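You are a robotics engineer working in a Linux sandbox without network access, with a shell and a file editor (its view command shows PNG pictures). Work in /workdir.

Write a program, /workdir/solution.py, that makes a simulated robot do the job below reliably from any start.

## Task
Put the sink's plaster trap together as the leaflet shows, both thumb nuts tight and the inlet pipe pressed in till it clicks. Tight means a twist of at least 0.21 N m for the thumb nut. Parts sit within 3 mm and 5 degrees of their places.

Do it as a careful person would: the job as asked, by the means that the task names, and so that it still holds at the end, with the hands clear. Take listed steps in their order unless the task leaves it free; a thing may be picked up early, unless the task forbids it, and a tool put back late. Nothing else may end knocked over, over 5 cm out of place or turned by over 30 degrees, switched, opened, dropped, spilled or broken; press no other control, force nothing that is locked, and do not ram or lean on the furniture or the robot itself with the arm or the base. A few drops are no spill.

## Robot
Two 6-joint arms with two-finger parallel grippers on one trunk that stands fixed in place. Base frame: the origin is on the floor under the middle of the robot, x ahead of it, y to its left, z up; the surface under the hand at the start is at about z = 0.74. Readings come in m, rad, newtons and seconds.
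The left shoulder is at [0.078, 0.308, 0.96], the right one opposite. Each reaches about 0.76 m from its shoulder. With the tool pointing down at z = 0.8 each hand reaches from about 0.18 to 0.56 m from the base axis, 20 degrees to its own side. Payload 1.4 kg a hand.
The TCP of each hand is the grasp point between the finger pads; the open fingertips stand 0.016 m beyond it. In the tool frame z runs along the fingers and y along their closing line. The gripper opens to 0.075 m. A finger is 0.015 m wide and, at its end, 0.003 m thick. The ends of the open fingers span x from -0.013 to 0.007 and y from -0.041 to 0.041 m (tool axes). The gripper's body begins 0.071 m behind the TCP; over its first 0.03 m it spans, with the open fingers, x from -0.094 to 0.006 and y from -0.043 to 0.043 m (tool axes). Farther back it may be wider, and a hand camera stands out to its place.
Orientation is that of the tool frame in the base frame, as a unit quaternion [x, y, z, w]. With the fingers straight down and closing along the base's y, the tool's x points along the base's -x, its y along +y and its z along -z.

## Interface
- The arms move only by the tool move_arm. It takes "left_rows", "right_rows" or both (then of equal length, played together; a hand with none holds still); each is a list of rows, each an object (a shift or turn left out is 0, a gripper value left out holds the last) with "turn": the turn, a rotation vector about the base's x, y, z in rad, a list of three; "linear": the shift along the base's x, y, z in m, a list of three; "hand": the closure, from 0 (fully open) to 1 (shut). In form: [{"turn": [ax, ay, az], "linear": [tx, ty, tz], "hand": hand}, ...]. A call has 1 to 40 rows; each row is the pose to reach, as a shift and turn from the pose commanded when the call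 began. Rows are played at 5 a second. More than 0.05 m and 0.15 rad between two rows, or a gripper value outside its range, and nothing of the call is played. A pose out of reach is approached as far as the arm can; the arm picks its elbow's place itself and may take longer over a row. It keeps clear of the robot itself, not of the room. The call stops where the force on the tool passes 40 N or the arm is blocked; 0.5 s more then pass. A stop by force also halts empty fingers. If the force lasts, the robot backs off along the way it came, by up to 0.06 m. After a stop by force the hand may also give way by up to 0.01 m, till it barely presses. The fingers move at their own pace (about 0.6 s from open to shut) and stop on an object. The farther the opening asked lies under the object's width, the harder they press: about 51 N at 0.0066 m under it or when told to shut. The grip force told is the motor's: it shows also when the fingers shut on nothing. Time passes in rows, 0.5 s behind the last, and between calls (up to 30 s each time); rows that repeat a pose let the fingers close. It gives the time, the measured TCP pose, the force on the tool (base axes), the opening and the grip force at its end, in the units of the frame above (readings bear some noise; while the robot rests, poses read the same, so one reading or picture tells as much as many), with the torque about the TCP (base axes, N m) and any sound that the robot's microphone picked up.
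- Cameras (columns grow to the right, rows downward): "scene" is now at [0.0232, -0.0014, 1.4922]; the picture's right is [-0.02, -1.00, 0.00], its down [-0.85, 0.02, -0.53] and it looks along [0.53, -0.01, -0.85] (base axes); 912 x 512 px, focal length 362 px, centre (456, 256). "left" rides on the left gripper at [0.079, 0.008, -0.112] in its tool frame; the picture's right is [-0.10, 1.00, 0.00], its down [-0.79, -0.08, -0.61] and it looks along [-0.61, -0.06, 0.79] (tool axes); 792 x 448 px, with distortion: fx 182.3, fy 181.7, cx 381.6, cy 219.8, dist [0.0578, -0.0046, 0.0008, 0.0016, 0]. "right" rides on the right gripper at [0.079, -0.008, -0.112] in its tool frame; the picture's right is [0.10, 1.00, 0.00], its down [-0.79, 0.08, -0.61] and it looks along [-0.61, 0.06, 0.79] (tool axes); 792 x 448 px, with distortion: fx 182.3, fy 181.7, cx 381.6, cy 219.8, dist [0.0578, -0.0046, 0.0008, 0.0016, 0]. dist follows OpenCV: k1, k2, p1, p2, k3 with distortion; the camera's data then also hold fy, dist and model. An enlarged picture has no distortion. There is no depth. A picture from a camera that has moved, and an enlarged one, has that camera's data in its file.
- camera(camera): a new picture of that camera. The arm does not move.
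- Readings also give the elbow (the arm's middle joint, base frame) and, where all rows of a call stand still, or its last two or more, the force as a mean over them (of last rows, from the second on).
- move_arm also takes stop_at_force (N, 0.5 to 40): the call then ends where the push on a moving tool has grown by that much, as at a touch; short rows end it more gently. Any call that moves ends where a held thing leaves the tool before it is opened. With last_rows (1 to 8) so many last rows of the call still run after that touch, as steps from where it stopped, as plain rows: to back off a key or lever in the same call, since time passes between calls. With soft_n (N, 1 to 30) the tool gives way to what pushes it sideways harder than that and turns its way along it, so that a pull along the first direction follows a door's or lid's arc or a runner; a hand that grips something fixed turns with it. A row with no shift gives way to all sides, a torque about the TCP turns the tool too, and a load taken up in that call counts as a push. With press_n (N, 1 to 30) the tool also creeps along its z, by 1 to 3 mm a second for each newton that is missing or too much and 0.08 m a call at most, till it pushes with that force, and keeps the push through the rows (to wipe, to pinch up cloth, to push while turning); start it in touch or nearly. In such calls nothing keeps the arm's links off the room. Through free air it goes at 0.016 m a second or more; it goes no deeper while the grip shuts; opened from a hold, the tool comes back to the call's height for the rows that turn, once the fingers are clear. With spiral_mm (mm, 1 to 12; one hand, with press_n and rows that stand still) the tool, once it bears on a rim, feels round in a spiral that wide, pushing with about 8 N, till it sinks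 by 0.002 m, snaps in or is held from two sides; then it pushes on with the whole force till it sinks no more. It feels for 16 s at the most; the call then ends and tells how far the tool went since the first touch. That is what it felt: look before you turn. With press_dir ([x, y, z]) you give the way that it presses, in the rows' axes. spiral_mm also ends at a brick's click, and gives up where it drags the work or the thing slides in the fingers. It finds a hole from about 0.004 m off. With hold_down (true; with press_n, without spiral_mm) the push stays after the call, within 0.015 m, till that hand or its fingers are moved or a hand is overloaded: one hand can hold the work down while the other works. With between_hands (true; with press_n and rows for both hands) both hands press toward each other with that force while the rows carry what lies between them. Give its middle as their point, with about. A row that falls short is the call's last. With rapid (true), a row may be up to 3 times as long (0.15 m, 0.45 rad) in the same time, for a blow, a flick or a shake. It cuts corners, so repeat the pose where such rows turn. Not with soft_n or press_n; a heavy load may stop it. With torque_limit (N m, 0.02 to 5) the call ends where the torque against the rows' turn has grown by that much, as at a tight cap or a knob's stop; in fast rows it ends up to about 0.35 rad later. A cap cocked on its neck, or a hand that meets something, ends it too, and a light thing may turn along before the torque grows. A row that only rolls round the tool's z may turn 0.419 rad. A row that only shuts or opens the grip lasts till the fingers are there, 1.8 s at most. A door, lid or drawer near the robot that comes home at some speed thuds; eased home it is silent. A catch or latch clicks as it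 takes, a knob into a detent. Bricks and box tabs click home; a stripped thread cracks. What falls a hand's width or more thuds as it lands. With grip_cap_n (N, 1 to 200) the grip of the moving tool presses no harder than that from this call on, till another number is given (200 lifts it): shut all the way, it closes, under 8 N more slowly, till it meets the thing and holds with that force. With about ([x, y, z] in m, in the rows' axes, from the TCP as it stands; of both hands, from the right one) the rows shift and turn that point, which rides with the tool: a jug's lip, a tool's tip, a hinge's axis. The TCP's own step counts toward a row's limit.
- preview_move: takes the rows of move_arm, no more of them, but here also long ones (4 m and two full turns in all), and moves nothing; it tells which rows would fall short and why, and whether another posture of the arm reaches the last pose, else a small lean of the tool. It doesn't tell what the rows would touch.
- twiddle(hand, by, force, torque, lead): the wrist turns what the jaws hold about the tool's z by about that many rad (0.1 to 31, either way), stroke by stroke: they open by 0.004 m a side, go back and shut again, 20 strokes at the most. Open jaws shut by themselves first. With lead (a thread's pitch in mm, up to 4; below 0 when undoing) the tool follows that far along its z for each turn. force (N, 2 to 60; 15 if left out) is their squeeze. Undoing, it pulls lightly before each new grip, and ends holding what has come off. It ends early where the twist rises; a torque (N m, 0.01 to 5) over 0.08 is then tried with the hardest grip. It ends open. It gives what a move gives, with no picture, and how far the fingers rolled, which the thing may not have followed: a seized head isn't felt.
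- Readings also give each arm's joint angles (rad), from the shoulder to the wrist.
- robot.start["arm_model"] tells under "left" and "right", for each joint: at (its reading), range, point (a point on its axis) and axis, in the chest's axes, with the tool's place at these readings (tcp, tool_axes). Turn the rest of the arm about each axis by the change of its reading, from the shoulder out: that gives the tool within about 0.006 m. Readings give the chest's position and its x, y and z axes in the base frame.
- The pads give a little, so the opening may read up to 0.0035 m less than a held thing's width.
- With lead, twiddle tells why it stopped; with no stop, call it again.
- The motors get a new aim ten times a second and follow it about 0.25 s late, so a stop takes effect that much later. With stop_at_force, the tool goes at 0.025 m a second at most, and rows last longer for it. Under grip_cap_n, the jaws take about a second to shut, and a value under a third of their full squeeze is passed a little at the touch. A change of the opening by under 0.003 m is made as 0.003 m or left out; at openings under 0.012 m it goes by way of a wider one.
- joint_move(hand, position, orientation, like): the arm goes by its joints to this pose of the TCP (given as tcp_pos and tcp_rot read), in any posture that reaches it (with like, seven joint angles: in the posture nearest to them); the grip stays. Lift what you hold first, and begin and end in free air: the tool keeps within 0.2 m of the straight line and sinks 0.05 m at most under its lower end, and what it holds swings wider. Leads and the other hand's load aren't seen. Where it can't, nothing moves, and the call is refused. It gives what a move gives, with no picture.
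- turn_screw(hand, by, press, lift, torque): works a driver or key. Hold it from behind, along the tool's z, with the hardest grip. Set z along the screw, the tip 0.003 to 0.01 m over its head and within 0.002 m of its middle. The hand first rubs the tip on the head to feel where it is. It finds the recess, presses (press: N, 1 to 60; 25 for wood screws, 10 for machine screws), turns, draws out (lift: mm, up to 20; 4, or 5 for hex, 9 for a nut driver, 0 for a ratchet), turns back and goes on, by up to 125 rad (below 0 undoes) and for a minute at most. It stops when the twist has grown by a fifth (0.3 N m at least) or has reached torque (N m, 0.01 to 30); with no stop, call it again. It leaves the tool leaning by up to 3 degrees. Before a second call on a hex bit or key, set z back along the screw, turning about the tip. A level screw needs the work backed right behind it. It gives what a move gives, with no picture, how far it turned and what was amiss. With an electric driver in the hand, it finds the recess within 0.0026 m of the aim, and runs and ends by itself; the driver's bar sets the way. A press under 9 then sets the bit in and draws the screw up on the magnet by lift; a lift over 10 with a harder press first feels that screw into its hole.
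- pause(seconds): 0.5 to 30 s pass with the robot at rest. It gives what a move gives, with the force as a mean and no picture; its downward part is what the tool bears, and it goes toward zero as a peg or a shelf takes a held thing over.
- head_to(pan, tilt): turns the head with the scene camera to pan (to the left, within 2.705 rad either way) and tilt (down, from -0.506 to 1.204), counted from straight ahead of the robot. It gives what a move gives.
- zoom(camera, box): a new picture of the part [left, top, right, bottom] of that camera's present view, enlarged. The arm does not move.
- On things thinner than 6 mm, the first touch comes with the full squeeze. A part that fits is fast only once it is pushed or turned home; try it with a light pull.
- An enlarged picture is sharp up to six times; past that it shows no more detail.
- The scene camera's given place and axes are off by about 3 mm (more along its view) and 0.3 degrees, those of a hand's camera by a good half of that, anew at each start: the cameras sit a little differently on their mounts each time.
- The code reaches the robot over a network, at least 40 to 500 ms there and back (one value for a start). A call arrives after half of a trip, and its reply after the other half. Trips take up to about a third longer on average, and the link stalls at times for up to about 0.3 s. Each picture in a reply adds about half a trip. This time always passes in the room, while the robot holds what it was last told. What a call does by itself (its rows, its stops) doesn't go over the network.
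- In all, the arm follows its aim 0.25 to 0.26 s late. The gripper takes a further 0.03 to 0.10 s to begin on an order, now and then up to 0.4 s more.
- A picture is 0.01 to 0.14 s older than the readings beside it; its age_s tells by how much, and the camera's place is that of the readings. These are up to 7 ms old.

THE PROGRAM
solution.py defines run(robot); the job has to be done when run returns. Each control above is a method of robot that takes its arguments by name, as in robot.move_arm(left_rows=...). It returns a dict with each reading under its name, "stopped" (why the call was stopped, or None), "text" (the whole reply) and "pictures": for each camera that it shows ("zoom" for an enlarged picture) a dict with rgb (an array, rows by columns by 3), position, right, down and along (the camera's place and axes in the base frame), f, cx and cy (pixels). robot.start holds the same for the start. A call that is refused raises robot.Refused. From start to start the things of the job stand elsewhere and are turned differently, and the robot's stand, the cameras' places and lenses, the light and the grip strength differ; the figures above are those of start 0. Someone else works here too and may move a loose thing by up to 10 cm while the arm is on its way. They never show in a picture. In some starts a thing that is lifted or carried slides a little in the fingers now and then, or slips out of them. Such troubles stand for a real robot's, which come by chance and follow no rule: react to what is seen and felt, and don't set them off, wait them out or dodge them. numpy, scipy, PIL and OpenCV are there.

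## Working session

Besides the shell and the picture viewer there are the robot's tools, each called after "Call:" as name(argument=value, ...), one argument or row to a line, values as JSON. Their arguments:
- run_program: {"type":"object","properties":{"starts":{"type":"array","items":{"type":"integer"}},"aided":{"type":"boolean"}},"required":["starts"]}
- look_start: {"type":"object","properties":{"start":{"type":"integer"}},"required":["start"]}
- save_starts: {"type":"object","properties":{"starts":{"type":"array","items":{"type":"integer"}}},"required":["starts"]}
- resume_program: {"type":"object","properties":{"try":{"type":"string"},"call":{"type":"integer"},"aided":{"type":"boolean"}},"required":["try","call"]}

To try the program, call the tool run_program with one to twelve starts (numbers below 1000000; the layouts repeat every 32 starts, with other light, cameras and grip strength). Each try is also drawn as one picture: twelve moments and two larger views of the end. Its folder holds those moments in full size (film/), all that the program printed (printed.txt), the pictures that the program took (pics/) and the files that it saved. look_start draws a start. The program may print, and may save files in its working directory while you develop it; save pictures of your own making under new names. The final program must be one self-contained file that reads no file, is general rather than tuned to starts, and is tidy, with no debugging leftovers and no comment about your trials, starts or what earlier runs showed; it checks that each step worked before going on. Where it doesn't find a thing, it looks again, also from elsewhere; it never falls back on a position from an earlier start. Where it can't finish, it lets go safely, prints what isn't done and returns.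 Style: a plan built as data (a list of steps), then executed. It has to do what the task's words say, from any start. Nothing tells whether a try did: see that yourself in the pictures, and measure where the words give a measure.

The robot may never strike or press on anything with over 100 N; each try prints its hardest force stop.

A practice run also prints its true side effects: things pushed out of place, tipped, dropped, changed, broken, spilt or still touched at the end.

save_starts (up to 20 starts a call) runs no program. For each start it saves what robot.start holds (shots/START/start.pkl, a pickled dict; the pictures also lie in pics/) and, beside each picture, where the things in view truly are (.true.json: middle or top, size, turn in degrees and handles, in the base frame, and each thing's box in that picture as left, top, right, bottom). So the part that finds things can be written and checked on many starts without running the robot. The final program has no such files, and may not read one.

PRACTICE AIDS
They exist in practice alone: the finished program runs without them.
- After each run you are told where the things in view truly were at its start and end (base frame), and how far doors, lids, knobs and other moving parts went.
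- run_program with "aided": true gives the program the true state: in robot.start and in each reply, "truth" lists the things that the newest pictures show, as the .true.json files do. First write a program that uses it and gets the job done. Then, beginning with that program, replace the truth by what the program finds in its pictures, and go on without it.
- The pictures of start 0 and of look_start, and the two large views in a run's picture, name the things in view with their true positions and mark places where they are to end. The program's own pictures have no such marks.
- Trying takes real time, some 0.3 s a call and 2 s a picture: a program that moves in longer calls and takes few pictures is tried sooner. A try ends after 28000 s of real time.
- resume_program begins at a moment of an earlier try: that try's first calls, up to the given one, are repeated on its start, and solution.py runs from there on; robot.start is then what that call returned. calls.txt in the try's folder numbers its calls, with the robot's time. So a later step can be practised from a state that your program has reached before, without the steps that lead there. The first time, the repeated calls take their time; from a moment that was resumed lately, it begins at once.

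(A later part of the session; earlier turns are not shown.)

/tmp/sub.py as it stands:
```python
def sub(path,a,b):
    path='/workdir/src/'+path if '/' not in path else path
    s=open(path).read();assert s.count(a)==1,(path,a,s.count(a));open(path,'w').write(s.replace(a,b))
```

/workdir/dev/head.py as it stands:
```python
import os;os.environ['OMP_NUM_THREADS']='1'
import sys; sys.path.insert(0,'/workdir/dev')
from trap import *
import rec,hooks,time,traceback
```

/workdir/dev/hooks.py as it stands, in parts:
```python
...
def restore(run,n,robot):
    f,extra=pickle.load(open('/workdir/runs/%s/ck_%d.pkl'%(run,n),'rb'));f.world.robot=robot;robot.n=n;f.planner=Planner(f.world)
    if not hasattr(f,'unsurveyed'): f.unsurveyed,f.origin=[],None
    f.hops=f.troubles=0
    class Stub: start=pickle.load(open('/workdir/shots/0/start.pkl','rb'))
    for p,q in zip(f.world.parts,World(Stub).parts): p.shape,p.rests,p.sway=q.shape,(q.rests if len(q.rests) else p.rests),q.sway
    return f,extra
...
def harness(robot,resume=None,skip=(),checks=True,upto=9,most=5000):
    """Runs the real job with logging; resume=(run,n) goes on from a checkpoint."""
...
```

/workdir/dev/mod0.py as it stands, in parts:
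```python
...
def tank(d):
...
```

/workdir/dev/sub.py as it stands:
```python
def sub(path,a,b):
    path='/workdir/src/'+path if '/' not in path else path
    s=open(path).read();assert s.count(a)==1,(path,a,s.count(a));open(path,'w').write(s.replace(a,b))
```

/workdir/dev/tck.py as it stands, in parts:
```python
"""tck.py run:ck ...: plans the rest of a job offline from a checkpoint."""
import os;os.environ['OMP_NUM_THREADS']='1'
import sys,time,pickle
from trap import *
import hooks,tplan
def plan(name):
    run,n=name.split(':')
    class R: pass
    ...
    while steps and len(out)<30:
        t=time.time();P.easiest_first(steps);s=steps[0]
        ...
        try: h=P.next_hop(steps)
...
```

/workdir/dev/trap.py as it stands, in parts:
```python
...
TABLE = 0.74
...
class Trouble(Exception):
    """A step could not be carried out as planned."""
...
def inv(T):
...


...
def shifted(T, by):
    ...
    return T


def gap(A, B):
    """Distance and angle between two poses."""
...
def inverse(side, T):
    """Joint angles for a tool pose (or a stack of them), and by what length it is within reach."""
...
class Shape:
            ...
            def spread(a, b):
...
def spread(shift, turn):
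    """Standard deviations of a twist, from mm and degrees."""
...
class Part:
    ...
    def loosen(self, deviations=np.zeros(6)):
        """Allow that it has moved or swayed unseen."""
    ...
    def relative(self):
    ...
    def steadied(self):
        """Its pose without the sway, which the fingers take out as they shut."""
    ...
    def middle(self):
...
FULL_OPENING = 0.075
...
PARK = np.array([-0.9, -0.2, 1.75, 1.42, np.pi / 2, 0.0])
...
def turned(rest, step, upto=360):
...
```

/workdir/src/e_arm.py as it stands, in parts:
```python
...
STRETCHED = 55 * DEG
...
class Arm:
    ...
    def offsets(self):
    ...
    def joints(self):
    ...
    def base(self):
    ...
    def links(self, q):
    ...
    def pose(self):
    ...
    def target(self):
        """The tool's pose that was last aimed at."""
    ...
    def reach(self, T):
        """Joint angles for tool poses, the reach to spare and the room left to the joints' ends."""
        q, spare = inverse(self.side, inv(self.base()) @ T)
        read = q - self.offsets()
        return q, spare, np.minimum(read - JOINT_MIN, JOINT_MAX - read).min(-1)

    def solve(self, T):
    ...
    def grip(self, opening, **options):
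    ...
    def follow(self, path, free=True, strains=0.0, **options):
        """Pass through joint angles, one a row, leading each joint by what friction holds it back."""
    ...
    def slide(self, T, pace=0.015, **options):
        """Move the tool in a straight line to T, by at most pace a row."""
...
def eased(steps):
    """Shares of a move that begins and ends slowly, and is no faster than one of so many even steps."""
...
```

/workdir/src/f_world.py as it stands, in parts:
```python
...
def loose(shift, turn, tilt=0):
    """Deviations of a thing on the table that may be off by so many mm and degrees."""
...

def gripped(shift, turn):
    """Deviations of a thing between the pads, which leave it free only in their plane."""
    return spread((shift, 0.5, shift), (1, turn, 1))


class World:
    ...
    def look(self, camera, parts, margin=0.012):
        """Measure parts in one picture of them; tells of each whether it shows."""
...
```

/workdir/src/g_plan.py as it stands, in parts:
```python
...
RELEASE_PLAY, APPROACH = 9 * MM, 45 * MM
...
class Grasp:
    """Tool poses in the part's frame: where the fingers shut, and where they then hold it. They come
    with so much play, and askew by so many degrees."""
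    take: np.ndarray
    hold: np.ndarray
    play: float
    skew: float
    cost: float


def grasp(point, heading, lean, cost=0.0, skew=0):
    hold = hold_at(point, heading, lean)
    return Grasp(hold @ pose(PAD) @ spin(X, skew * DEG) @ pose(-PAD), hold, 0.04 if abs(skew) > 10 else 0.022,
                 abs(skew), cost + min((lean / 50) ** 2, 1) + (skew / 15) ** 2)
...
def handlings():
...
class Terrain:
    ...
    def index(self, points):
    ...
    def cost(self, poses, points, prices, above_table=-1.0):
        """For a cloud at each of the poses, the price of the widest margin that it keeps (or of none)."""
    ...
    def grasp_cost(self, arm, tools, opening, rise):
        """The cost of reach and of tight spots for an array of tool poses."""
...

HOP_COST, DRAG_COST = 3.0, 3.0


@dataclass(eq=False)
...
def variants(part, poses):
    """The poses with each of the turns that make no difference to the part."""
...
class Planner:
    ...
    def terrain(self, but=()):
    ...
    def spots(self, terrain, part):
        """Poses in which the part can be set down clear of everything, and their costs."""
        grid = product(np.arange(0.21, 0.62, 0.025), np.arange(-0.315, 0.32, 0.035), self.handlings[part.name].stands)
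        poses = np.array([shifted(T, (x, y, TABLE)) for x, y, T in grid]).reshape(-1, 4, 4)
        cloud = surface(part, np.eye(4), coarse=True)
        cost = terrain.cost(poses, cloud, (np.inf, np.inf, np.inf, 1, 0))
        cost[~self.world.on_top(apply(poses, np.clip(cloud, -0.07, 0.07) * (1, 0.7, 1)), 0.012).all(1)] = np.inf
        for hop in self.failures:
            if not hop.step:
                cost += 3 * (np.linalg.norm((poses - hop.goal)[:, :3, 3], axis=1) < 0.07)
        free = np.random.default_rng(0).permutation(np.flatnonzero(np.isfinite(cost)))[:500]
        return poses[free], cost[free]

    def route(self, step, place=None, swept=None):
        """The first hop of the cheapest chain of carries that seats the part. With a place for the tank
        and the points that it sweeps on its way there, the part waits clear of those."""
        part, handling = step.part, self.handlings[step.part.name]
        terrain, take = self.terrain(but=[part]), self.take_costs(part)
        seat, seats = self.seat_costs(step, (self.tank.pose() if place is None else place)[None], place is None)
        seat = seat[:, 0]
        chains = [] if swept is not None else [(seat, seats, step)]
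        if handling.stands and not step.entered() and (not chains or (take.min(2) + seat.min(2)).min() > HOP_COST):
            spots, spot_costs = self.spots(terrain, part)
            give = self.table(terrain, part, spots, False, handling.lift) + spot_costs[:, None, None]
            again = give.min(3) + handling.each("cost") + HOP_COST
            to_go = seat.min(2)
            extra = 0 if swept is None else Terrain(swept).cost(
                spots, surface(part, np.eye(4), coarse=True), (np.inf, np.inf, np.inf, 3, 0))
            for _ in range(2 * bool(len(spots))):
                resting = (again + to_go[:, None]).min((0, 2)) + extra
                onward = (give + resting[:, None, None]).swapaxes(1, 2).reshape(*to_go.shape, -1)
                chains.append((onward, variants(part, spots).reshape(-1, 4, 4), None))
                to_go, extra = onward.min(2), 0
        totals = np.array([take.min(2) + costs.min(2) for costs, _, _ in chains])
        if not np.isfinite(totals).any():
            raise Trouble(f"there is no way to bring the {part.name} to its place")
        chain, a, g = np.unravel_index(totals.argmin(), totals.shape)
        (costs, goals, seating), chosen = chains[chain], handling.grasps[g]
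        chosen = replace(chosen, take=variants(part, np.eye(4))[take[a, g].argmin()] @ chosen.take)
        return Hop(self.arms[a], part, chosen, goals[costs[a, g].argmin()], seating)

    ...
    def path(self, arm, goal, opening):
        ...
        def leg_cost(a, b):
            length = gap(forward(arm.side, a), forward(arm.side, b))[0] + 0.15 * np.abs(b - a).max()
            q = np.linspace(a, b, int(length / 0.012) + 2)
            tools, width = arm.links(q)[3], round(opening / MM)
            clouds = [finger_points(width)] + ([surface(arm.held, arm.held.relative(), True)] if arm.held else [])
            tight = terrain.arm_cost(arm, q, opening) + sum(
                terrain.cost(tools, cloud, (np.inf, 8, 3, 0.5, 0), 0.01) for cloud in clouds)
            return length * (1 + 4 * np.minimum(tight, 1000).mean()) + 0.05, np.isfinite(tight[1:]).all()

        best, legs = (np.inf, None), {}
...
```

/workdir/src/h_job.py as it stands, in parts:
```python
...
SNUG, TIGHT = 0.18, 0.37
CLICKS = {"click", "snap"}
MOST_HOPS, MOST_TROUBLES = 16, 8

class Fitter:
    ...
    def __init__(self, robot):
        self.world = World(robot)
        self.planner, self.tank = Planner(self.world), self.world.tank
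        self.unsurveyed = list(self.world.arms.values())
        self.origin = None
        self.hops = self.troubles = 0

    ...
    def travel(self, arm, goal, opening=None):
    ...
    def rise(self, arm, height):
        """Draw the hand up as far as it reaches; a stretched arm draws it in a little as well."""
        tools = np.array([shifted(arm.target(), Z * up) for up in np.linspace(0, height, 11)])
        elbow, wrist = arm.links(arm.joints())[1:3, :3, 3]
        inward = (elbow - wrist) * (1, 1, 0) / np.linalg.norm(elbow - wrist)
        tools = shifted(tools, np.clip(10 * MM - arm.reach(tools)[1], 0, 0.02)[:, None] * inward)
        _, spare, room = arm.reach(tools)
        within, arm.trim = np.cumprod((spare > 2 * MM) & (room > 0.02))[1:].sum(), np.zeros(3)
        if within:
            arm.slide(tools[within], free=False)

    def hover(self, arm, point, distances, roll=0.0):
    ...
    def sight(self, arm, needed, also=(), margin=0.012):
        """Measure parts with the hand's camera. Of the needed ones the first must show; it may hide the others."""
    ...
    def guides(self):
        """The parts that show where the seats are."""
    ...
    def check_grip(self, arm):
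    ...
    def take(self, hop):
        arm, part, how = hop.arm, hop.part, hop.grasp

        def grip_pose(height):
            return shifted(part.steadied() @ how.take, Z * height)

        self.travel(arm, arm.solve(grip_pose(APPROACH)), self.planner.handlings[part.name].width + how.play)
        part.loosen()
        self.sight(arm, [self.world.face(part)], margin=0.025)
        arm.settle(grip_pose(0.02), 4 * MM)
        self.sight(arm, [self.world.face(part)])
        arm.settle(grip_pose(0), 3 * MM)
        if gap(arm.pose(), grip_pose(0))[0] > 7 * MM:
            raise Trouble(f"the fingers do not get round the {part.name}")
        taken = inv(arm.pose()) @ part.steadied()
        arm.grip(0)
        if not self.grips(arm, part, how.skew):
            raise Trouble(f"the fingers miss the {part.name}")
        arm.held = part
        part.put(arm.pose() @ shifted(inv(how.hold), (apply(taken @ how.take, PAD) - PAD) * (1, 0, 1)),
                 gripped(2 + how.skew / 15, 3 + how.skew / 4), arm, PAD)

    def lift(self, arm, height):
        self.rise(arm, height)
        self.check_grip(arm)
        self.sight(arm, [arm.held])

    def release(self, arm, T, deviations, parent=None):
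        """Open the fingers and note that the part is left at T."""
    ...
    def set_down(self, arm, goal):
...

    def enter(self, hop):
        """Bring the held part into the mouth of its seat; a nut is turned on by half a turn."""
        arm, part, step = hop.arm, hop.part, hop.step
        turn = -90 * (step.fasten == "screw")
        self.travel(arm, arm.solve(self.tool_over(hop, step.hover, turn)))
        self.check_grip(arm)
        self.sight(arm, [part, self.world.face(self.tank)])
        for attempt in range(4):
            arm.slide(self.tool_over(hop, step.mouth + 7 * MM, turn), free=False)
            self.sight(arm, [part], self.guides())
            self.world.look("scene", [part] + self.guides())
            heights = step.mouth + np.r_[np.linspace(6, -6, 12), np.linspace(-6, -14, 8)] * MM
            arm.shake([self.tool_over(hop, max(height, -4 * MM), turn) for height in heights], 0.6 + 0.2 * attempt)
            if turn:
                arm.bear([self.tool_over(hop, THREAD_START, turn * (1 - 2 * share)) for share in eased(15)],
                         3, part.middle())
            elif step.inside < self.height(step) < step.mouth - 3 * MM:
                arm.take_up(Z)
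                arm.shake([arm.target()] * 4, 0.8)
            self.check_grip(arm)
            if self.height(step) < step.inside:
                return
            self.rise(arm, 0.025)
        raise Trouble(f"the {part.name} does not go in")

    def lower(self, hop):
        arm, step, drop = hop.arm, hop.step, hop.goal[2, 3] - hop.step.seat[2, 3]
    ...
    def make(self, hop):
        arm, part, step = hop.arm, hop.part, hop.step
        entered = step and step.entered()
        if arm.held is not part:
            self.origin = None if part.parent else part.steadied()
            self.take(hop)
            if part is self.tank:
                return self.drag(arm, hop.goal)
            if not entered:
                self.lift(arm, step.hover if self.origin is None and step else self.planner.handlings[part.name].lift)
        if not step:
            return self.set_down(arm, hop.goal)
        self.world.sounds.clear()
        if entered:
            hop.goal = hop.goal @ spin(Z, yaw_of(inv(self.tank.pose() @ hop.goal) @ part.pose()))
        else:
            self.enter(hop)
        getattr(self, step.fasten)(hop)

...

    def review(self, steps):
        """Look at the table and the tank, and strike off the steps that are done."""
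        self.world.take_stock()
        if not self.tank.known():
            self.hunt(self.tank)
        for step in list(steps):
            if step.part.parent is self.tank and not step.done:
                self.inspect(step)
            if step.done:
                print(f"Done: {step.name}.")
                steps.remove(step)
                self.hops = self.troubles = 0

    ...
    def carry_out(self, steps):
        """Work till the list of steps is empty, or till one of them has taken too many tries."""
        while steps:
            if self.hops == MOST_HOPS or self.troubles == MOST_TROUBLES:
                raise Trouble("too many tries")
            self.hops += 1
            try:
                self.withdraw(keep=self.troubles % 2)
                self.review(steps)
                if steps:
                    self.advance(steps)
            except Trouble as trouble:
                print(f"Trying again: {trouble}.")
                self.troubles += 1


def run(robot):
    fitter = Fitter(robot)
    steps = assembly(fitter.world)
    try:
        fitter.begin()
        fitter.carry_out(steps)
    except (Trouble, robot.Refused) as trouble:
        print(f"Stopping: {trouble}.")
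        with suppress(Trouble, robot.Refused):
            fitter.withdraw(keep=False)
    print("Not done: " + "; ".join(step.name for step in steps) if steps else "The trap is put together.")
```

```bash
cd /workdir/dev; python3 - <<'EOF'
from sub import sub
sub('f_world.py','''def gripped(shift, turn):
    """Deviations of a thing between the pads, which leave it free only in their plane."""
    return spread((shift, 0.5, shift), (1, turn, 1))''','''def gripped(shift, turn, give=1.0):
    """Deviations of a thing between the pads, which leave it free in their plane and give a little."""
    return spread((shift, 0.5 * give, shift), (give, turn, give))''')
sub('e_arm.py','''        """Joint angles for tool poses, the reach to spare and the room left to the joints' ends."""
        q, spare = inverse(self.side, inv(self.base()) @ T)
        read = q - self.offsets()
        return q, spare, np.minimum(read - JOINT_MIN, JOINT_MAX - read).min(-1)''','''        """Joint angles for tool poses, the reach to spare and the room left to the joints' ends.
        An arm that falls short of its readings does so the more, the straighter it is."""
        q, spare = inverse(self.side, inv(self.base()) @ T)
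        read, short = q - self.offsets(), max(-self.base()[0, 3], 0) * (q[..., 2] < STRETCHED)
        return q, spare - short / 2, np.minimum(read - JOINT_MIN, JOINT_MAX - read).min(-1)''')
sub('g_plan.py','''                terrain.cost(tools, cloud, (np.inf, 8, 3, 0.5, 0), 0.01) for cloud in clouds)
''','''                terrain.cost(tools, cloud, (np.inf, 8, 3, 0.5, 0), 0.01) for cloud in clouds)
            tight += terrain.cost(shifted(tools, -Z * SAG), clouds[-1], (4, 3, 2, 0.5, 0))
''')
sub('g_plan.py','HOP_COST, DRAG_COST = 3.0, 3.0\n','HOP_COST, DRAG_COST = 3.0, 3.0\nSAG = 25 * MM\n')
sub('h_job.py','''        """Draw the hand up as far as it reaches; a stretched arm draws it in a little as well."""
        tools = np.array([shifted(arm.target(), Z * up) for up in np.linspace(0, height, 11)])
        elbow, wrist = arm.links(arm.joints())[1:3, :3, 3]
        inward = (elbow - wrist) * (1, 1, 0) / np.linalg.norm(elbow - wrist)
        tools = shifted(tools, np.clip(10 * MM - arm.reach(tools)[1], 0, 0.02)[:, None] * inward)
        _, spare, room = arm.reach(tools)
        within, arm.trim = np.cumprod((spare > 2 * MM) & (room > 0.02))[1:].sum(), np.zeros(3)
        if within:
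            arm.slide(tools[within], free=False)
''','''        """Draw the hand up as far as it reaches, and in where the arm would get too stretched."""
        tools = np.array([shifted(arm.target(), Z * height * share) for share in (0, *eased(height / 0.015))])
        elbow, wrist = arm.links(arm.joints())[1:3, :3, 3]
        inward, spare = (elbow - wrist) * (1, 1, 0) / np.linalg.norm(elbow - wrist), arm.reach(tools)[1]
        tools = shifted(tools, np.clip(np.clip(spare[0], 4 * MM, 8 * MM) - spare, 0, 0.02)[:, None] * inward)
        q, spare, room = arm.reach(tools[1:])
        within, arm.trim = np.cumprod((spare > 2 * MM) & (room > 0.02)).sum(), np.zeros(3)
        if within:
            arm.follow(q[:within], free=False)
''')
sub('h_job.py','''        taken = inv(arm.pose()) @ part.steadied()
        arm.grip(0)
''','''        taken = inv(arm.pose()) @ part.steadied()
        arm.grip(0, grip_cap_n=LIGHT_GRIP if how.askew() else FULL_GRIP)
''')
sub('h_job.py','''    def lift(self, arm, height):
        self.rise(arm, height)
        self.check_grip(arm)
        self.sight(arm, [arm.held])
''','''    def lift(self, hop, height):
        """Lift what the hand has taken. A grip that is askew wedges a weir in the rack, so it stays light
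        till the weir is out, and the weir swings in it."""
        arm, part, start = hop.arm, hop.part, hop.arm.target()
        self.rise(arm, height)
        if hop.grasp.askew():
            if gap(arm.pose(), start)[0] < 0.025:
                arm.slide(start, free=False)
                self.release(arm, self.origin, loose(2, 2))
                raise Trouble(f"the {part.name} sticks")
            arm.grip(0, grip_cap_n=FULL_GRIP)
        self.check_grip(arm)
        if hop.grasp.askew():
            part.loosen(gripped(3, 10, 0))
            self.world.look("scene", [part], 0.03)
        self.sight(arm, [part])
''')
sub('h_job.py','''                self.lift(arm, step.hover''','''                self.lift(hop, step.hover''')
sub('h_job.py','''CLICKS = {"click", "snap"}
''','''LIGHT_GRIP, FULL_GRIP = 12, 200
CLICKS = {"click", "snap"}
''')
sub('g_plan.py','''    skew: float
    cost: float

''','''    skew: float
    cost: float

    def askew(self):
        return self.skew > 5

''')
sub('h_job.py','''    def enter(self, hop):''','''    def gauge(self, hop):
        """Measure the held part and its seat. The hand's camera sees a weir edge-on, so where that may have
        swung, the head's camera has the last word."""
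        self.sight(hop.arm, [hop.part], self.guides())
        hop.part.loosen(gripped(3, 4, 0) * hop.grasp.askew())
        self.world.look("scene", [hop.part] + self.guides())

    def enter(self, hop):''')
sub('h_job.py','''            self.sight(arm, [part], self.guides())
            self.world.look("scene", [part] + self.guides())
''','''            self.gauge(hop)
''')
sub('h_job.py','''                return
            self.rise(arm, 0.025)
''','''                return
            self.rise(arm, 0.025)
            part.loosen(gripped(2.5, 3))
''')
EOF
grep -n "self.origin\|def withdraw" -n ../src/h_job.py
```

```text
17:        self.origin = None
140:                self.release(arm, self.origin, loose(2, 2))
296:            self.origin = None if part.parent else part.steadied()
301:                self.lift(hop, step.hover if self.origin is None and step else self.planner.handlings[part.name].lift)
331:    def withdraw(self, keep):
339:            elif arm.held and self.origin is None:
344:                    self.set_down(arm, self.origin)
```

```bash
cd /workdir/dev; python3 - <<'EOF'
from sub import sub
sub('h_job.py','''        self.origin = None
        self.hops''','''        self.hops''')
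sub('h_job.py','''    def lift(self, hop, height):
        """Lift what the hand has taken. A grip that is askew wedges a weir in the rack, so it stays light
        till the weir is out, and the weir swings in it."""
        arm, part, start = hop.arm, hop.part, hop.arm.target()
        self.rise(arm, height)
''','''    def lift(self, hop, origin, height):
        """Lift what the hand has taken. A grip that is askew wedges a weir in the rack, so it stays light
        till the weir is out, and the weir swings in it."""
        arm, part, start = hop.arm, hop.part, hop.arm.target()
        self.rise(arm, height)
''')
sub('h_job.py','self.release(arm, self.origin, loose(2, 2))','self.release(arm, origin, loose(2, 2))')
sub('h_job.py','''            self.origin = None if part.parent else part.steadied()
''','''            origin = part.steadied()
            height = step.hover if step and part.parent else self.planner.handlings[part.name].lift
''')
sub('h_job.py','''self.lift(hop, step.hover if self.origin is None and step else self.planner.handlings[part.name].lift)''','self.lift(hop, origin, height)')
s=open('../src/h_job.py').read()
a=s.index('    def withdraw(self, keep):');b=s.index('    def review(self, steps):')
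s=s[:a]+'''    def let_go(self, arm, keep):
        """After a hop has failed: leave the tank, or a part in its seat, where it is; lift any other part
        clear and, unless it is among those to keep, put it down."""
        part, step = arm.held, self.planner.failures[-1].step
        if part is self.tank:
            self.release(arm, part.pose(), loose(6, 4))
        elif step and gap(part.pose(), self.tank.pose() @ step.seat)[0] < step.inside:
            self.release(arm, part.pose(), spread(3, 4), self.tank)
        else:
            self.rise(arm, np.clip(TABLE + 0.16 - part.middle()[2], 0, 0.1))
            if part not in keep:
                self.set_down(arm, self.planner.resting_place(arm))

    def withdraw(self, keep=()):
        """Park the arms."""
        for arm in self.world.arms.values():
            if arm.held:
                with suppress(Trouble):
                    self.check_grip(arm)
            if arm.held:
                self.let_go(arm, keep)
            if np.abs(arm.joints() - PARK).max() > 0.1:
                if not arm.held:
                    arm.grip(min(arm.opening + 0.012, FULL_OPENING))
                    self.rise(arm, 0.05)
                self.travel(arm, PARK)

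'''+s[b:]
open('../src/h_job.py','w').write(s)
sub('h_job.py','self.withdraw(keep=self.troubles % 2)','self.withdraw(keep=self.world.parts if self.troubles % 2 else self.world.weirs)')
sub('h_job.py','fitter.withdraw(keep=False)','fitter.withdraw()')
sub('g_plan.py','''        grid = product(np.arange(0.21, 0.62, 0.025), np.arange(-0.315, 0.32, 0.035), self.handlings[part.name].stands)
''','''        stands = self.handlings[part.name].stands or turned(np.eye(4), 30, 180)
        grid = product(np.arange(0.21, 0.62, 0.025), np.arange(-0.315, 0.32, 0.035), stands)
''')
sub('g_plan.py','''    def route(self, step''','''    def resting_place(self, arm):
        """The easiest pose in which the arm can put down what it holds."""
        part, terrain, handling = arm.held, self.terrain(), self.handlings[arm.held.name]
        spots, costs = self.spots(terrain, part)
        goals = variants(part, spots).reshape(-1, 4, 4)
        costs = np.repeat(costs, part.shape.symmetry) + terrain.grasp_cost(
            arm, goals @ inv(part.relative()), handling.width + RELEASE_PLAY, handling.lift)
        if not np.isfinite(costs).any():
            raise Trouble(f"there is no room to put the {part.name} down")
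        return goals[costs.argmin()]

    def route(self, step''')
EOF
python3 build.py; sed -i "s/f.unsurveyed,f.origin=\[\],None/f.unsurveyed=[]/" hooks.py; ls ../runs/035_start{43,75,66,70}/ck_* | head -50 | tr '\n' ' '; python3 tck.py 035_start43:42 035_start75:44
```

```text
2129 lines
../runs/035_start43/ck_100.pkl ../runs/035_start43/ck_123.pkl ../runs/035_start43/ck_138.pkl ../runs/035_start43/ck_158.pkl ../runs/035_start43/ck_172.pkl ../runs/035_start43/ck_18.pkl ../runs/035_start43/ck_194.pkl ../runs/035_start43/ck_214.pkl ../runs/035_start43/ck_225.pkl ../runs/035_start43/ck_248.pkl ../runs/035_start43/ck_41.pkl ../runs/035_start43/ck_423.pkl ../runs/035_start43/ck_438.pkl ../runs/035_start43/ck_605.pkl ../runs/035_start43/ck_621.pkl ../runs/035_start43/ck_63.pkl ../runs/035_start43/ck_643.pkl ../runs/035_start43/ck_74.pkl ../runs/035_start43/ck_81.pkl ../runs/035_start43/ck_88.pkl ../runs/035_start66/ck_113.pkl ../runs/035_start66/ck_133.pkl ../runs/035_start66/ck_156.pkl ../runs/035_start66/ck_173.pkl ../runs/035_start66/ck_21.pkl ../runs/035_start66/ck_347.pkl ../runs/035_start66/ck_44.pkl ../runs/035_start66/ck_522.pkl ../runs/035_start66/ck_539.pkl ../runs/035_start66/ck_555.pkl ../runs/035_start66/ck_579.pkl ../runs/035_start66/ck_65.pkl ../runs/035_start66/ck_86.pkl ../runs/035_start66/ck_93.pkl ../runs/035_start70/ck_100.pkl ../runs/035_start70/ck_122.pkl ../runs/035_start70/ck_142.pkl ../runs/035_start70/ck_162.pkl ../runs/035_start70/ck_19.pkl ../runs/035_start70/ck_330.pkl ../runs/035_start70/ck_44.pkl ../runs/035_start70/ck_491.pkl ../runs/035_start70/ck_506.pkl ../runs/035_start70/ck_524.pkl ../runs/035_start70/ck_547.pkl ../runs/035_start70/ck_57.pkl ../runs/035_start70/ck_78.pkl ../runs/035_start75/ck_106.pkl ../runs/035_start75/ck_117.pkl ../runs/035_start75/ck_127.pkl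 multiprocessing.pool.RemoteTraceback: 
"""
Traceback (most recent call last):
  File "/workdir/dev/tck.py", line 9, in plan
    f,old=hooks.restore(run,int(n),R());w=f.world;P=f.planner;steps=[s for s in assembly(w) if s.name in [x.name for x in old] and s.part.parent is not w.tank];out=[];worst=0
          ~~~~~~~~~~~~~^^^^^^^^^^^^^^^^
  File "/workdir/dev/hooks.py", line 73, in restore
    f,extra=pickle.load(open('/workdir/runs/%s/ck_%d.pkl'%(run,n),'rb'));f.world.robot=robot;robot.n=n;f.planner=Planner(f.world)
                        ~~~~^^^^^^^^^^^^^^^^^^^^^^^^^^^^^^^^^^^^^^^^^^^
FileNotFoundError: [Errno 2] No such file or directory: '/workdir/runs/035_start43/ck_42.pkl'
"""

The above exception was the direct cause of the following exception:

Traceback (most recent call last):
  File "/workdir/dev/tck.py", line 21, in <module>
    for l in Pool(2).imap(plan,sys.argv[1:]): print(l,flush=True)
             ~~~~~~~~~~~~^^^^^^^^^^^^^^^^^^^
FileNotFoundError: [Errno 2] No such file or directory: '/workdir/runs/035_start43/ck_42.pkl'
```

```bash
cd /workdir/dev; python3 tck.py 035_start43:41 035_start75:44 035_start66:44 035_start70:44; cat head.py - > ../solution.py <<'EOF'
def run(robot): hooks.harness(robot, upto=1)
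EOF
```

```text
== 035_start43:41 (10 hops, 5s) L:yellow(64 skew27 s40)>seat+30(59 s111) L:blue(70 skew33 s11)>seat+30(66 s84) R:tank(0 s68)>355,-120,y170(0 s104) R:green(59 skew39 s10)>seat+45(48 s19) R:basket(10 s61)>seat(10 s124) L:lid(51 s17)>seat(51 s8) R:first(0 s19)>seat(0 s93) R:second(0 s58)>seat(0 s114) L:pipe(43 s87)>260,35,up(40 s71) R:pipe(0 s35)>seat(0 s119)
== 035_start75:44 (10 hops, 5s) L:yellow(60 skew30 s44)>seat+45(54 s151) L:blue(66 skew36 s12)>seat+30(59 s160) R:tank(0 s84)>355,-120,y169(0 s102) R:green(63 skew39 s16)>seat+45(54 s16) R:basket(10 s63)>seat(10 s128) L:lid(51 s17)>seat(51 s10) R:first(0 s21)>seat(0 s91) R:second(0 s58)>seat(0 s115) L:pipe(45 s143)>260,70,up(40 s58) R:pipe(0 s35)>seat(0 s116)
== 035_start66:44 (12 hops, 5s) L:yellow(64 skew18 s33)>seat+30(63 s46) L:blue(67 skew27 s28)>seat+30(63 s72) L:green(63 skew39 s6)>seat+45(54 s15) R:basket(30 s21)>seat(30 s140) L:lid(15 s56)>seat(15 s41) L:second(0 s87)>310,105,up(0 s43) R:second(0 s44)>seat(0 s61) R:first(0 s47)>seat(0 s77) L:tank(20 s66)>480,60,y-75(20 s111) L:pipe(31 s50)>285,111,ly(27 s41) L:pipe(45 s57)>285,175,up(40 s39) L:pipe(10 s49)>seat(10 s67)
== 035_start70:44 (11 hops, 5s) R:tank(0 s61)>355,-90,y-165(0 s144) L:yellow(46 skew24 s29)>seat+45(40 s94) L:blue(66 skew24 s21)>seat+30(63 s121) L:green(65 skew33 s5)>seat+45(59 s46) R:basket(10 s36)>seat(10 s102) L:lid(15 s76)>seat(15 s46) R:second(0 s11)>seat(0 s126) R:first(0 s11)>seat(0 s85) R:pipe(20 s40)>410,119,ly(20 s70) L:pipe(33 s51)>285,35,up(50 s72) R:pipe(10 s48)>seat(10 s80)
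```

Call:
run_program(
  starts=[43,75,107,139,98,130,102,134],
  aided=true,
)

```text
start 43: the program ran to its end; ended at 295 s after 130 calls; force stops 0; side effects: none; picture: runs/037_start43/film.png
truly, at the start (base frame, m): trap tank middle [0.463, -0.069, 0.792], turned -175.0 degrees; tall blue weir middle [0.7, 0.0, 0.784], turned 180.0 degrees; middle yellow weir middle [0.66, 0.0, 0.779], turned 180.0 degrees; low green weir middle [0.74, 0.0, 0.774], turned 180.0 degrees; strainer basket middle [0.343, 0.077, 0.778], turned 94.0 degrees; trap lid middle [0.727, 0.158, 0.753], turned -179.0 degrees; thumb nut middle [0.306, 0.166, 0.748], turned 8.0 degrees; thumb nut middle [0.307, -0.013, 0.748], turned -90.0 degrees; inlet pipe middle [0.444, 0.086, 0.759], turned -105.0 degrees; trap leaflet middle [0.521, -0.313, 0.873], turned -179.0 degrees
truly, at the end (base frame, m): trap tank middle [0.397, -0.106, 0.792], turned -131.0 degrees; tall blue weir middle [0.703, 0.0, 0.784], turned 180.0 degrees; middle yellow weir middle [0.68, 0.001, 0.783], turned 180.0 degrees; low green weir middle [0.74, 0.0, 0.774], turned 180.0 degrees; strainer basket middle [0.343, 0.077, 0.778], turned 94.0 degrees; trap lid middle [0.727, 0.158, 0.753], turned -179.0 degrees; thumb nut middle [0.306, 0.166, 0.748], turned 8.0 degrees; thumb nut middle [0.307, -0.013, 0.748], turned -90.0 degrees; inlet pipe middle [0.414, 0.091, 0.76], turned 176.0 degrees; trap leaflet middle [0.521, -0.313, 0.873], turned -179.0 degrees
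truly, parts that move: brown mailer right inner wall turns from 90 (shut) to 0 (open) degrees: 0 at the start, 0 to 0 on the way, 0 at the end; brown mailer right wall top turns from 90 (shut) to 0 (open) degrees: 0 at the start, 0 to 0 on the way, 0 at the end; brown mailer right outer wall turns from 90 (shut) to 0 (open) degrees: -0 at the start, -0 to -0 on the way, -0 at the end; brown mailer right back ear turns from 90 (shut) to 0 (open) degrees: 0 at the start, 0 to 0 on the way, 0 at the end; brown mailer right lid wing turns from 90 (shut) to 0 (open) degrees: 0 at the start, 0 to 0 on the way, 0 at the end

start 75: the program ran to its end; ended at 360 s after 140 calls; force stops 0; side effects: none; picture: runs/037_start75/film.png
truly, at the start (base frame, m): trap tank middle [0.463, -0.069, 0.792], turned -175.0 degrees; tall blue weir middle [0.7, 0.0, 0.784], turned 180.0 degrees; middle yellow weir middle [0.66, 0.0, 0.779], turned 180.0 degrees; low green weir middle [0.74, 0.0, 0.774], turned 180.0 degrees; strainer basket middle [0.343, 0.077, 0.778], turned 94.0 degrees; trap lid middle [0.727, 0.158, 0.753], turned -179.0 degrees; thumb nut middle [0.306, 0.166, 0.748], turned 8.0 degrees; thumb nut middle [0.307, -0.013, 0.748], turned -90.0 degrees; inlet pipe middle [0.444, 0.086, 0.759], turned -105.0 degrees; trap leaflet middle [0.521, -0.313, 0.873], turned -179.0 degrees
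truly, at the end (base frame, m): trap tank middle [0.403, -0.067, 0.792], turned -161.0 degrees; tall blue weir middle [0.667, -0.058, 0.757], turned 90.0 degrees; middle yellow weir middle [0.404, -0.067, 0.777], turned -161.0 degrees; low green weir middle [0.74, 0.0, 0.774], turned 180.0 degrees; strainer basket middle [0.343, 0.077, 0.778], turned 94.0 degrees; trap lid middle [0.727, 0.158, 0.753], turned -179.0 degrees; thumb nut middle [0.306, 0.166, 0.748], turned 8.0 degrees; thumb nut middle [0.307, -0.013, 0.748], turned -90.0 degrees; inlet pipe middle [0.414, 0.091, 0.76], turned 176.0 degrees; trap leaflet middle [0.521, -0.313, 0.873], turned -179.0 degrees; plaster tablet middle [0.898, 0.015, 0.75], turned -94.0 degrees; yellow pot middle [0.902, 0.1, 0.754], turned -168.0 degrees; brown mailer right inner wall middle [0.984, 0.089, 0.741], turned to 0.0 degrees (shut 90.0, open 0.0); brown mailer right wall top middle [1.012, 0.089, 0.741], turned to 0.0 degrees (shut 90.0, open 0.0)
truly, parts that move: brown mailer right inner wall turns from 90 (shut) to 0 (open) degrees: 0 at the start, 0 to 0 on the way, 0 at the end; brown mailer right wall top turns from 90 (shut) to 0 (open) degrees: 0 at the start, 0 to 0 on the way, 0 at the end; brown mailer right back ear turns from 90 (shut) to 0 (open) degrees: 0 at the start, 0 to 0 on the way, 0 at the end; brown mailer right lid wing turns from 90 (shut) to 0 (open) degrees: 0 at the start, 0 to 0 on the way, 0 at the end

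start 107: the program ran to its end; ended at 373 s after 148 calls; force stops 0; side effects: none; picture: runs/037_start107/film.png
truly, at the start (base frame, m): trap tank middle [0.463, -0.069, 0.792], turned -175.0 degrees; tall blue weir middle [0.7, 0.0, 0.784], turned 180.0 degrees; middle yellow weir middle [0.66, 0.0, 0.779], turned 180.0 degrees; low green weir middle [0.74, 0.0, 0.774], turned 180.0 degrees; strainer basket middle [0.343, 0.077, 0.778], turned 94.0 degrees; trap lid middle [0.727, 0.158, 0.753], turned -179.0 degrees; thumb nut middle [0.306, 0.166, 0.748], turned 8.0 degrees; thumb nut middle [0.307, -0.013, 0.748], turned -90.0 degrees; inlet pipe middle [0.444, 0.086, 0.759], turned -105.0 degrees; trap leaflet middle [0.521, -0.313, 0.873], turned -179.0 degrees
truly, at the end (base frame, m): trap tank middle [0.349, -0.098, 0.792], turned -160.0 degrees; tall blue weir middle [0.703, -0.036, 0.784], turned -180.0 degrees; middle yellow weir middle [0.68, 0.003, 0.783], turned 180.0 degrees; low green weir middle [0.74, 0.0, 0.774], turned 180.0 degrees; strainer basket middle [0.343, 0.077, 0.778], turned 94.0 degrees; trap lid middle [0.727, 0.158, 0.753], turned -179.0 degrees; thumb nut middle [0.306, 0.166, 0.748], turned 8.0 degrees; thumb nut middle [0.307, -0.013, 0.748], turned -90.0 degrees; inlet pipe middle [0.414, 0.091, 0.76], turned 176.0 degrees; plaster tablet middle [0.898, 0.015, 0.75], turned -94.0 degrees; yellow pot middle [0.902, 0.1, 0.754], turned -168.0 degrees; trap leaflet middle [0.521, -0.313, 0.873], turned -179.0 degrees; brown mailer right inner wall middle [0.984, 0.089, 0.741], turned to 0.0 degrees (shut 90.0, open 0.0); brown mailer right wall top middle [1.012, 0.089, 0.741], turned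 to 0.0 degrees (shut 90.0, open 0.0); brown mailer right back ear middle [1.049, 0.016, 0.741], turned to 0.0 degrees (shut 90.0, open 0.0); brown mailer right lid wing middle [1.06, -0.059, 0.741], turned to 0.0 degrees (shut 90.0, open 0.0)
truly, parts that move: brown mailer right inner wall turns from 90 (shut) to 0 (open) degrees: 0 at the start, 0 to 0 on the way, 0 at the end; brown mailer right wall top turns from 90 (shut) to 0 (open) degrees: 0 at the start, 0 to 0 on the way, 0 at the end; brown mailer right outer wall turns from 90 (shut) to 0 (open) degrees: -0 at the start, -0 to -0 on the way, -0 at the end; brown mailer right back ear turns from 90 (shut) to 0 (open) degrees: 0 at the start, 0 to 0 on the way, 0 at the end; brown mailer right front ear turns from 90 (shut) to 0 (open) degrees: -0 at the start, -0 to -0 on the way, -0 at the end; brown mailer right lid wing turns from 90 (shut) to 0 (open) degrees: 0 at the start, 0 to 0 on the way, 0 at the end

start 139: the program ran to its end; ended at 198 s after 88 calls; force stops 0; side effects: none; picture: runs/037_start139/film.png
truly, at the start (base frame, m): trap tank middle [0.463, -0.069, 0.792], turned -175.0 degrees; tall blue weir middle [0.7, 0.0, 0.784], turned 180.0 degrees; middle yellow weir middle [0.66, 0.0, 0.779], turned 180.0 degrees; low green weir middle [0.74, 0.0, 0.774], turned 180.0 degrees; strainer basket middle [0.343, 0.077, 0.778], turned 94.0 degrees; trap lid middle [0.727, 0.158, 0.753], turned -179.0 degrees; thumb nut middle [0.306, 0.166, 0.748], turned 8.0 degrees; thumb nut middle [0.307, -0.013, 0.748], turned -90.0 degrees; inlet pipe middle [0.444, 0.086, 0.759], turned -105.0 degrees; trap leaflet middle [0.521, -0.313, 0.873], turned -179.0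 degrees
truly, at the end (base frame, m): trap tank middle [0.399, -0.07, 0.792], turned -162.0 degrees; tall blue weir middle [0.687, 0.01, 0.765], turned -78.0 degrees; middle yellow weir middle [0.399, -0.07, 0.777], turned -162.0 degrees; low green weir middle [0.74, 0.0, 0.774], turned 179.0 degrees; strainer basket middle [0.343, 0.077, 0.778], turned 94.0 degrees; trap lid middle [0.727, 0.158, 0.753], turned -179.0 degrees; thumb nut middle [0.306, 0.166, 0.748], turned 8.0 degrees; thumb nut middle [0.307, -0.013, 0.748], turned -90.0 degrees; inlet pipe middle [0.414, 0.091, 0.76], turned 176.0 degrees; plaster tablet middle [0.898, 0.015, 0.75], turned -94.0 degrees; yellow pot middle [0.902, 0.1, 0.754], turned -168.0 degrees; trap leaflet middle [0.521, -0.313, 0.873], turned -179.0 degrees; brown mailer right inner wall middle [0.984, 0.089, 0.741], turned to 0.0 degrees (shut 90.0, open 0.0); brown mailer right wall top middle [1.012, 0.089, 0.741], turned to 0.0 degrees (shut 90.0, open 0.0); brown mailer right back ear middle [1.049, 0.016, 0.741], turned to 0.0 degrees (shut 90.0, open 0.0); brown mailer right lid wing middle [1.06, -0.059, 0.741], turned to 0.0 degrees (shut 90.0, open 0.0)
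truly, parts that move: brown mailer right inner wall turns from 90 (shut) to 0 (open) degrees: 0 at the start, 0 to 0 on the way, 0 at the end; brown mailer right back ear turns from 90 (shut) to 0 (open) degrees: 0 at the start, 0 to 0 on the way, 0 at the end; brown mailer right lid wing turns from 90 (shut) to 0 (open) degrees: 0 at the start, 0 to 0 on the way, 0 at the end; brown mailer right outer wall turns from 90 (shut) to 0 (open) degrees: -0 at the start, -0 to -0 on the way, -0 at the end; brown mailer right wall top turns from 90 (shut) to 0 (open) degrees: 0 at the start, 0 to 0 on the way, 0 at the end

start 98: the program ran to its end; ended at 357 s after 141 calls; force stops 0; side effects: none; picture: runs/037_start98/film.png
truly, at the start (base frame, m): trap tank middle [0.481, -0.065, 0.792], turned -180.0 degrees; tall blue weir middle [0.7, 0.0, 0.784], turned 180.0 degrees; middle yellow weir middle [0.66, 0.0, 0.779], turned 180.0 degrees; low green weir middle [0.74, 0.0, 0.774], turned 180.0 degrees; strainer basket middle [0.275, -0.226, 0.778], turned -51.0 degrees; trap lid middle [0.521, 0.138, 0.753], turned 179.0 degrees; thumb nut middle [0.362, 0.168, 0.748], turned -124.0 degrees; thumb nut middle [0.279, 0.062, 0.748], turned 142.0 degrees; inlet pipe middle [0.281, -0.025, 0.759], turned 40.0 degrees; trap leaflet middle [0.549, -0.281, 0.873], turned 176.0 degrees
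truly, at the end (base frame, m): trap tank middle [0.375, 0.039, 0.792], turned 121.0 degrees; tall blue weir middle [0.7, 0.0, 0.784], turned -180.0 degrees; middle yellow weir middle [0.609, -0.007, 0.742], turned 0.0 degrees; low green weir middle [0.74, 0.0, 0.774], turned 180.0 degrees; strainer basket middle [0.275, -0.226, 0.778], turned -51.0 degrees; trap lid middle [0.521, 0.138, 0.753], turned 179.0 degrees; thumb nut middle [0.362, 0.168, 0.748], turned -124.0 degrees; thumb nut middle [0.283, 0.174, 0.748], turned 142.0 degrees; inlet pipe middle [0.281, -0.025, 0.759], turned 40.0 degrees; trap leaflet middle [0.549, -0.281, 0.873], turned 176.0 degrees; plaster tablet middle [0.898, 0.015, 0.75], turned -94.0 degrees; yellow pot middle [0.902, 0.1, 0.754], turned -168.0 degrees; brown mailer right inner wall middle [0.984, 0.089, 0.741], turned to 0.0 degrees (shut 90.0, open 0.0); brown mailer right wall top middle [1.012, 0.089, 0.741], turned to 0.0 degrees (shut 90.0, open 0.0)
truly, parts that move: brown mailer right inner wall turns from 90 (shut) to 0 (open) degrees: 0 at the start, 0 to 0 on the way, 0 at the end; brown mailer right wall top turns from 90 (shut) to 0 (open) degrees: 0 at the start, 0 to 0 on the way, 0 at the end; brown mailer right outer wall turns from 90 (shut) to 0 (open) degrees: -0 at the start, -0 to -0 on the way, -0 at the end; brown mailer right back ear turns from 90 (shut) to 0 (open) degrees: 0 at the start, 0 to 0 on the way, 0 at the end

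start 130: the program ran to its end; ended at 798 s after 306 calls; force stops 0; side effects: none; picture: runs/037_start130/film.png
truly, at the start (base frame, m): trap tank middle [0.481, -0.065, 0.792], turned -180.0 degrees; tall blue weir middle [0.7, 0.0, 0.784], turned 180.0 degrees; middle yellow weir middle [0.66, 0.0, 0.779], turned 180.0 degrees; low green weir middle [0.74, 0.0, 0.774], turned 180.0 degrees; strainer basket middle [0.275, -0.226, 0.778], turned -51.0 degrees; trap lid middle [0.521, 0.138, 0.753], turned 179.0 degrees; thumb nut middle [0.362, 0.168, 0.748], turned -124.0 degrees; thumb nut middle [0.279, 0.062, 0.748], turned 142.0 degrees; inlet pipe middle [0.281, -0.025, 0.759], turned 40.0 degrees; trap leaflet middle [0.549, -0.281, 0.873], turned 176.0 degrees
truly, at the end (base frame, m): trap tank middle [0.34, -0.085, 0.792], turned 179.0 degrees; tall blue weir middle [0.382, -0.086, 0.782], turned 179.0 degrees; middle yellow weir middle [0.34, -0.085, 0.777], turned 180.0 degrees; low green weir middle [0.807, -0.018, 0.742], turned 67.0 degrees; strainer basket middle [0.275, -0.226, 0.778], turned -51.0 degrees; trap lid middle [0.521, 0.138, 0.753], turned 179.0 degrees; thumb nut middle [0.362, 0.168, 0.748], turned -124.0 degrees; thumb nut middle [0.279, 0.062, 0.748], turned 142.0 degrees; inlet pipe middle [0.281, 0.145, 0.759], turned 24.0 degrees
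truly, parts that move: brown mailer right inner wall turns from 90 (shut) to 0 (open) degrees: 0 at the start, 0 to 0 on the way, 0 at the end; brown mailer right outer wall turns from 90 (shut) to 0 (open) degrees: -0 at the start, -0 to -0 on the way, -0 at the end; brown mailer right back ear turns from 90 (shut) to 0 (open) degrees: 0 at the start, 0 to 0 on the way, 0 at the end; brown mailer right front ear turns from 90 (shut) to 0 (open) degrees: -0 at the start, -0 to -0 on the way, -0 at the end; brown mailer right wall top turns from 90 (shut) to 0 (open) degrees: 0 at the start, 0 to 0 on the way, 0 at the end; brown mailer right lid wing turns from 90 (shut) to 0 (open) degrees: 0 at the start, 0 to 0 on the way, 0 at the end

start 102: the program ran to its end; ended at 393 s after 163 calls; force stops 0; side effects: none; picture: runs/037_start102/film.png
truly, at the start (base frame, m): trap tank middle [0.494, -0.082, 0.792], turned 180.0 degrees; tall blue weir middle [0.7, 0.0, 0.784], turned 180.0 degrees; middle yellow weir middle [0.66, 0.0, 0.779], turned 180.0 degrees; low green weir middle [0.74, 0.0, 0.774], turned 180.0 degrees; strainer basket middle [0.315, -0.09, 0.778], turned 122.0 degrees; trap lid middle [0.517, 0.121, 0.753], turned 173.0 degrees; thumb nut middle [0.371, 0.137, 0.748], turned 17.0 degrees; thumb nut middle [0.239, 0.135, 0.748], turned -99.0 degrees; inlet pipe middle [0.293, 0.078, 0.759], turned 94.0 degrees; trap leaflet middle [0.579, -0.307, 0.873], turned 179.0 degrees
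truly, at the end (base frame, m): trap tank middle [0.353, -0.101, 0.792], turned -168.0 degrees; tall blue weir middle [0.698, 0.01, 0.765], turned -156.0 degrees; middle yellow weir middle [0.353, -0.101, 0.777], turned -168.0 degrees; low green weir middle [0.742, 0.0, 0.774], turned 180.0 degrees; strainer basket middle [0.262, -0.211, 0.778], turned 106.0 degrees; trap lid middle [0.517, 0.121, 0.753], turned 173.0 degrees; thumb nut middle [0.371, 0.137, 0.748], turned 17.0 degrees; thumb nut middle [0.239, 0.135, 0.748], turned -99.0 degrees; inlet pipe middle [0.293, 0.078, 0.759], turned 94.0 degrees; plaster tablet middle [0.898, 0.015, 0.75], turned -94.0 degrees; yellow pot middle [0.902, 0.1, 0.754], turned -168.0 degrees; brown mailer right inner wall middle [0.984, 0.089, 0.741], turned to 0.0 degrees (shut 90.0, open 0.0); brown mailer right wall top middle [1.012, 0.089, 0.741], turned to 0.0 degrees (shut 90.0, open 0.0); trap leaflet middle [0.579, -0.307, 0.873], turned 179.0 degrees; brown mailer right outer wall middle [1.041, 0.089, 0.741], turned to -0.0 degrees (shut 90.0, open 0.0); brown mailer right back ear middle [1.049, 0.016, 0.741], turned to 0.0 degrees (shut 90.0, open 0.0)
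truly, parts that move: brown mailer right inner wall turns from 90 (shut) to 0 (open) degrees: 0 at the start, 0 to 0 on the way, 0 at the end; brown mailer right wall top turns from 90 (shut) to 0 (open) degrees: 0 at the start, 0 to 0 on the way, 0 at the end; brown mailer right outer wall turns from 90 (shut) to 0 (open) degrees: -0 at the start, -0 to -0 on the way, -0 at the end; brown mailer right back ear turns from 90 (shut) to 0 (open) degrees: 0 at the start, 0 to 0 on the way, 0 at the end

start 134: the program ran to its end; ended at 366 s after 140 calls; force stops 0; side effects: none; picture: runs/037_start134/film.png
truly, at the start (base frame, m): trap tank middle [0.494, -0.082, 0.792], turned 180.0 degrees; tall blue weir middle [0.7, 0.0, 0.784], turned 180.0 degrees; middle yellow weir middle [0.66, 0.0, 0.779], turned 180.0 degrees; low green weir middle [0.74, 0.0, 0.774], turned 180.0 degrees; strainer basket middle [0.315, -0.09, 0.778], turned 122.0 degrees; trap lid middle [0.517, 0.121, 0.753], turned 173.0 degrees; thumb nut middle [0.371, 0.137, 0.748], turned 17.0 degrees; thumb nut middle [0.239, 0.135, 0.748], turned -99.0 degrees; inlet pipe middle [0.293, 0.078, 0.759], turned 94.0 degrees; trap leaflet middle [0.579, -0.307, 0.873], turned 179.0 degrees
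truly, at the end (base frame, m): trap tank middle [0.375, 0.028, 0.792], turned 148.0 degrees; tall blue weir middle [0.724, -0.003, 0.786], turned -180.0 degrees; middle yellow weir middle [0.375, 0.029, 0.777], turned 148.0 degrees; low green weir middle [0.742, 0.0, 0.774], turned -180.0 degrees; strainer basket middle [0.315, -0.09, 0.778], turned 122.0 degrees; trap lid middle [0.517, 0.121, 0.753], turned 173.0 degrees; thumb nut middle [0.371, 0.137, 0.748], turned 17.0 degrees; thumb nut middle [0.239, 0.135, 0.748], turned -99.0 degrees; inlet pipe middle [0.26, -0.146, 0.769], turned -93.0 degrees
truly, parts that move: brown mailer right inner wall turns from 90 (shut) to 0 (open) degrees: 0 at the start, 0 to 0 on the way, 0 at the end; brown mailer right wall top turns from 90 (shut) to 0 (open) degrees: 0 at the start, 0 to 0 on the way, 0 at the end; brown mailer right outer wall turns from 90 (shut) to 0 (open) degrees: -0 at the start, -0 to -0 on the way, -0 at the end; brown mailer right back ear turns from 90 (shut) to 0 (open) degrees: 0 at the start, 0 to 0 on the way, 0 at the end; brown mailer right lid wing turns from 90 (shut) to 0 (open) degrees: 0 at the start, 0 to 0 on the way, 0 at the end
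```

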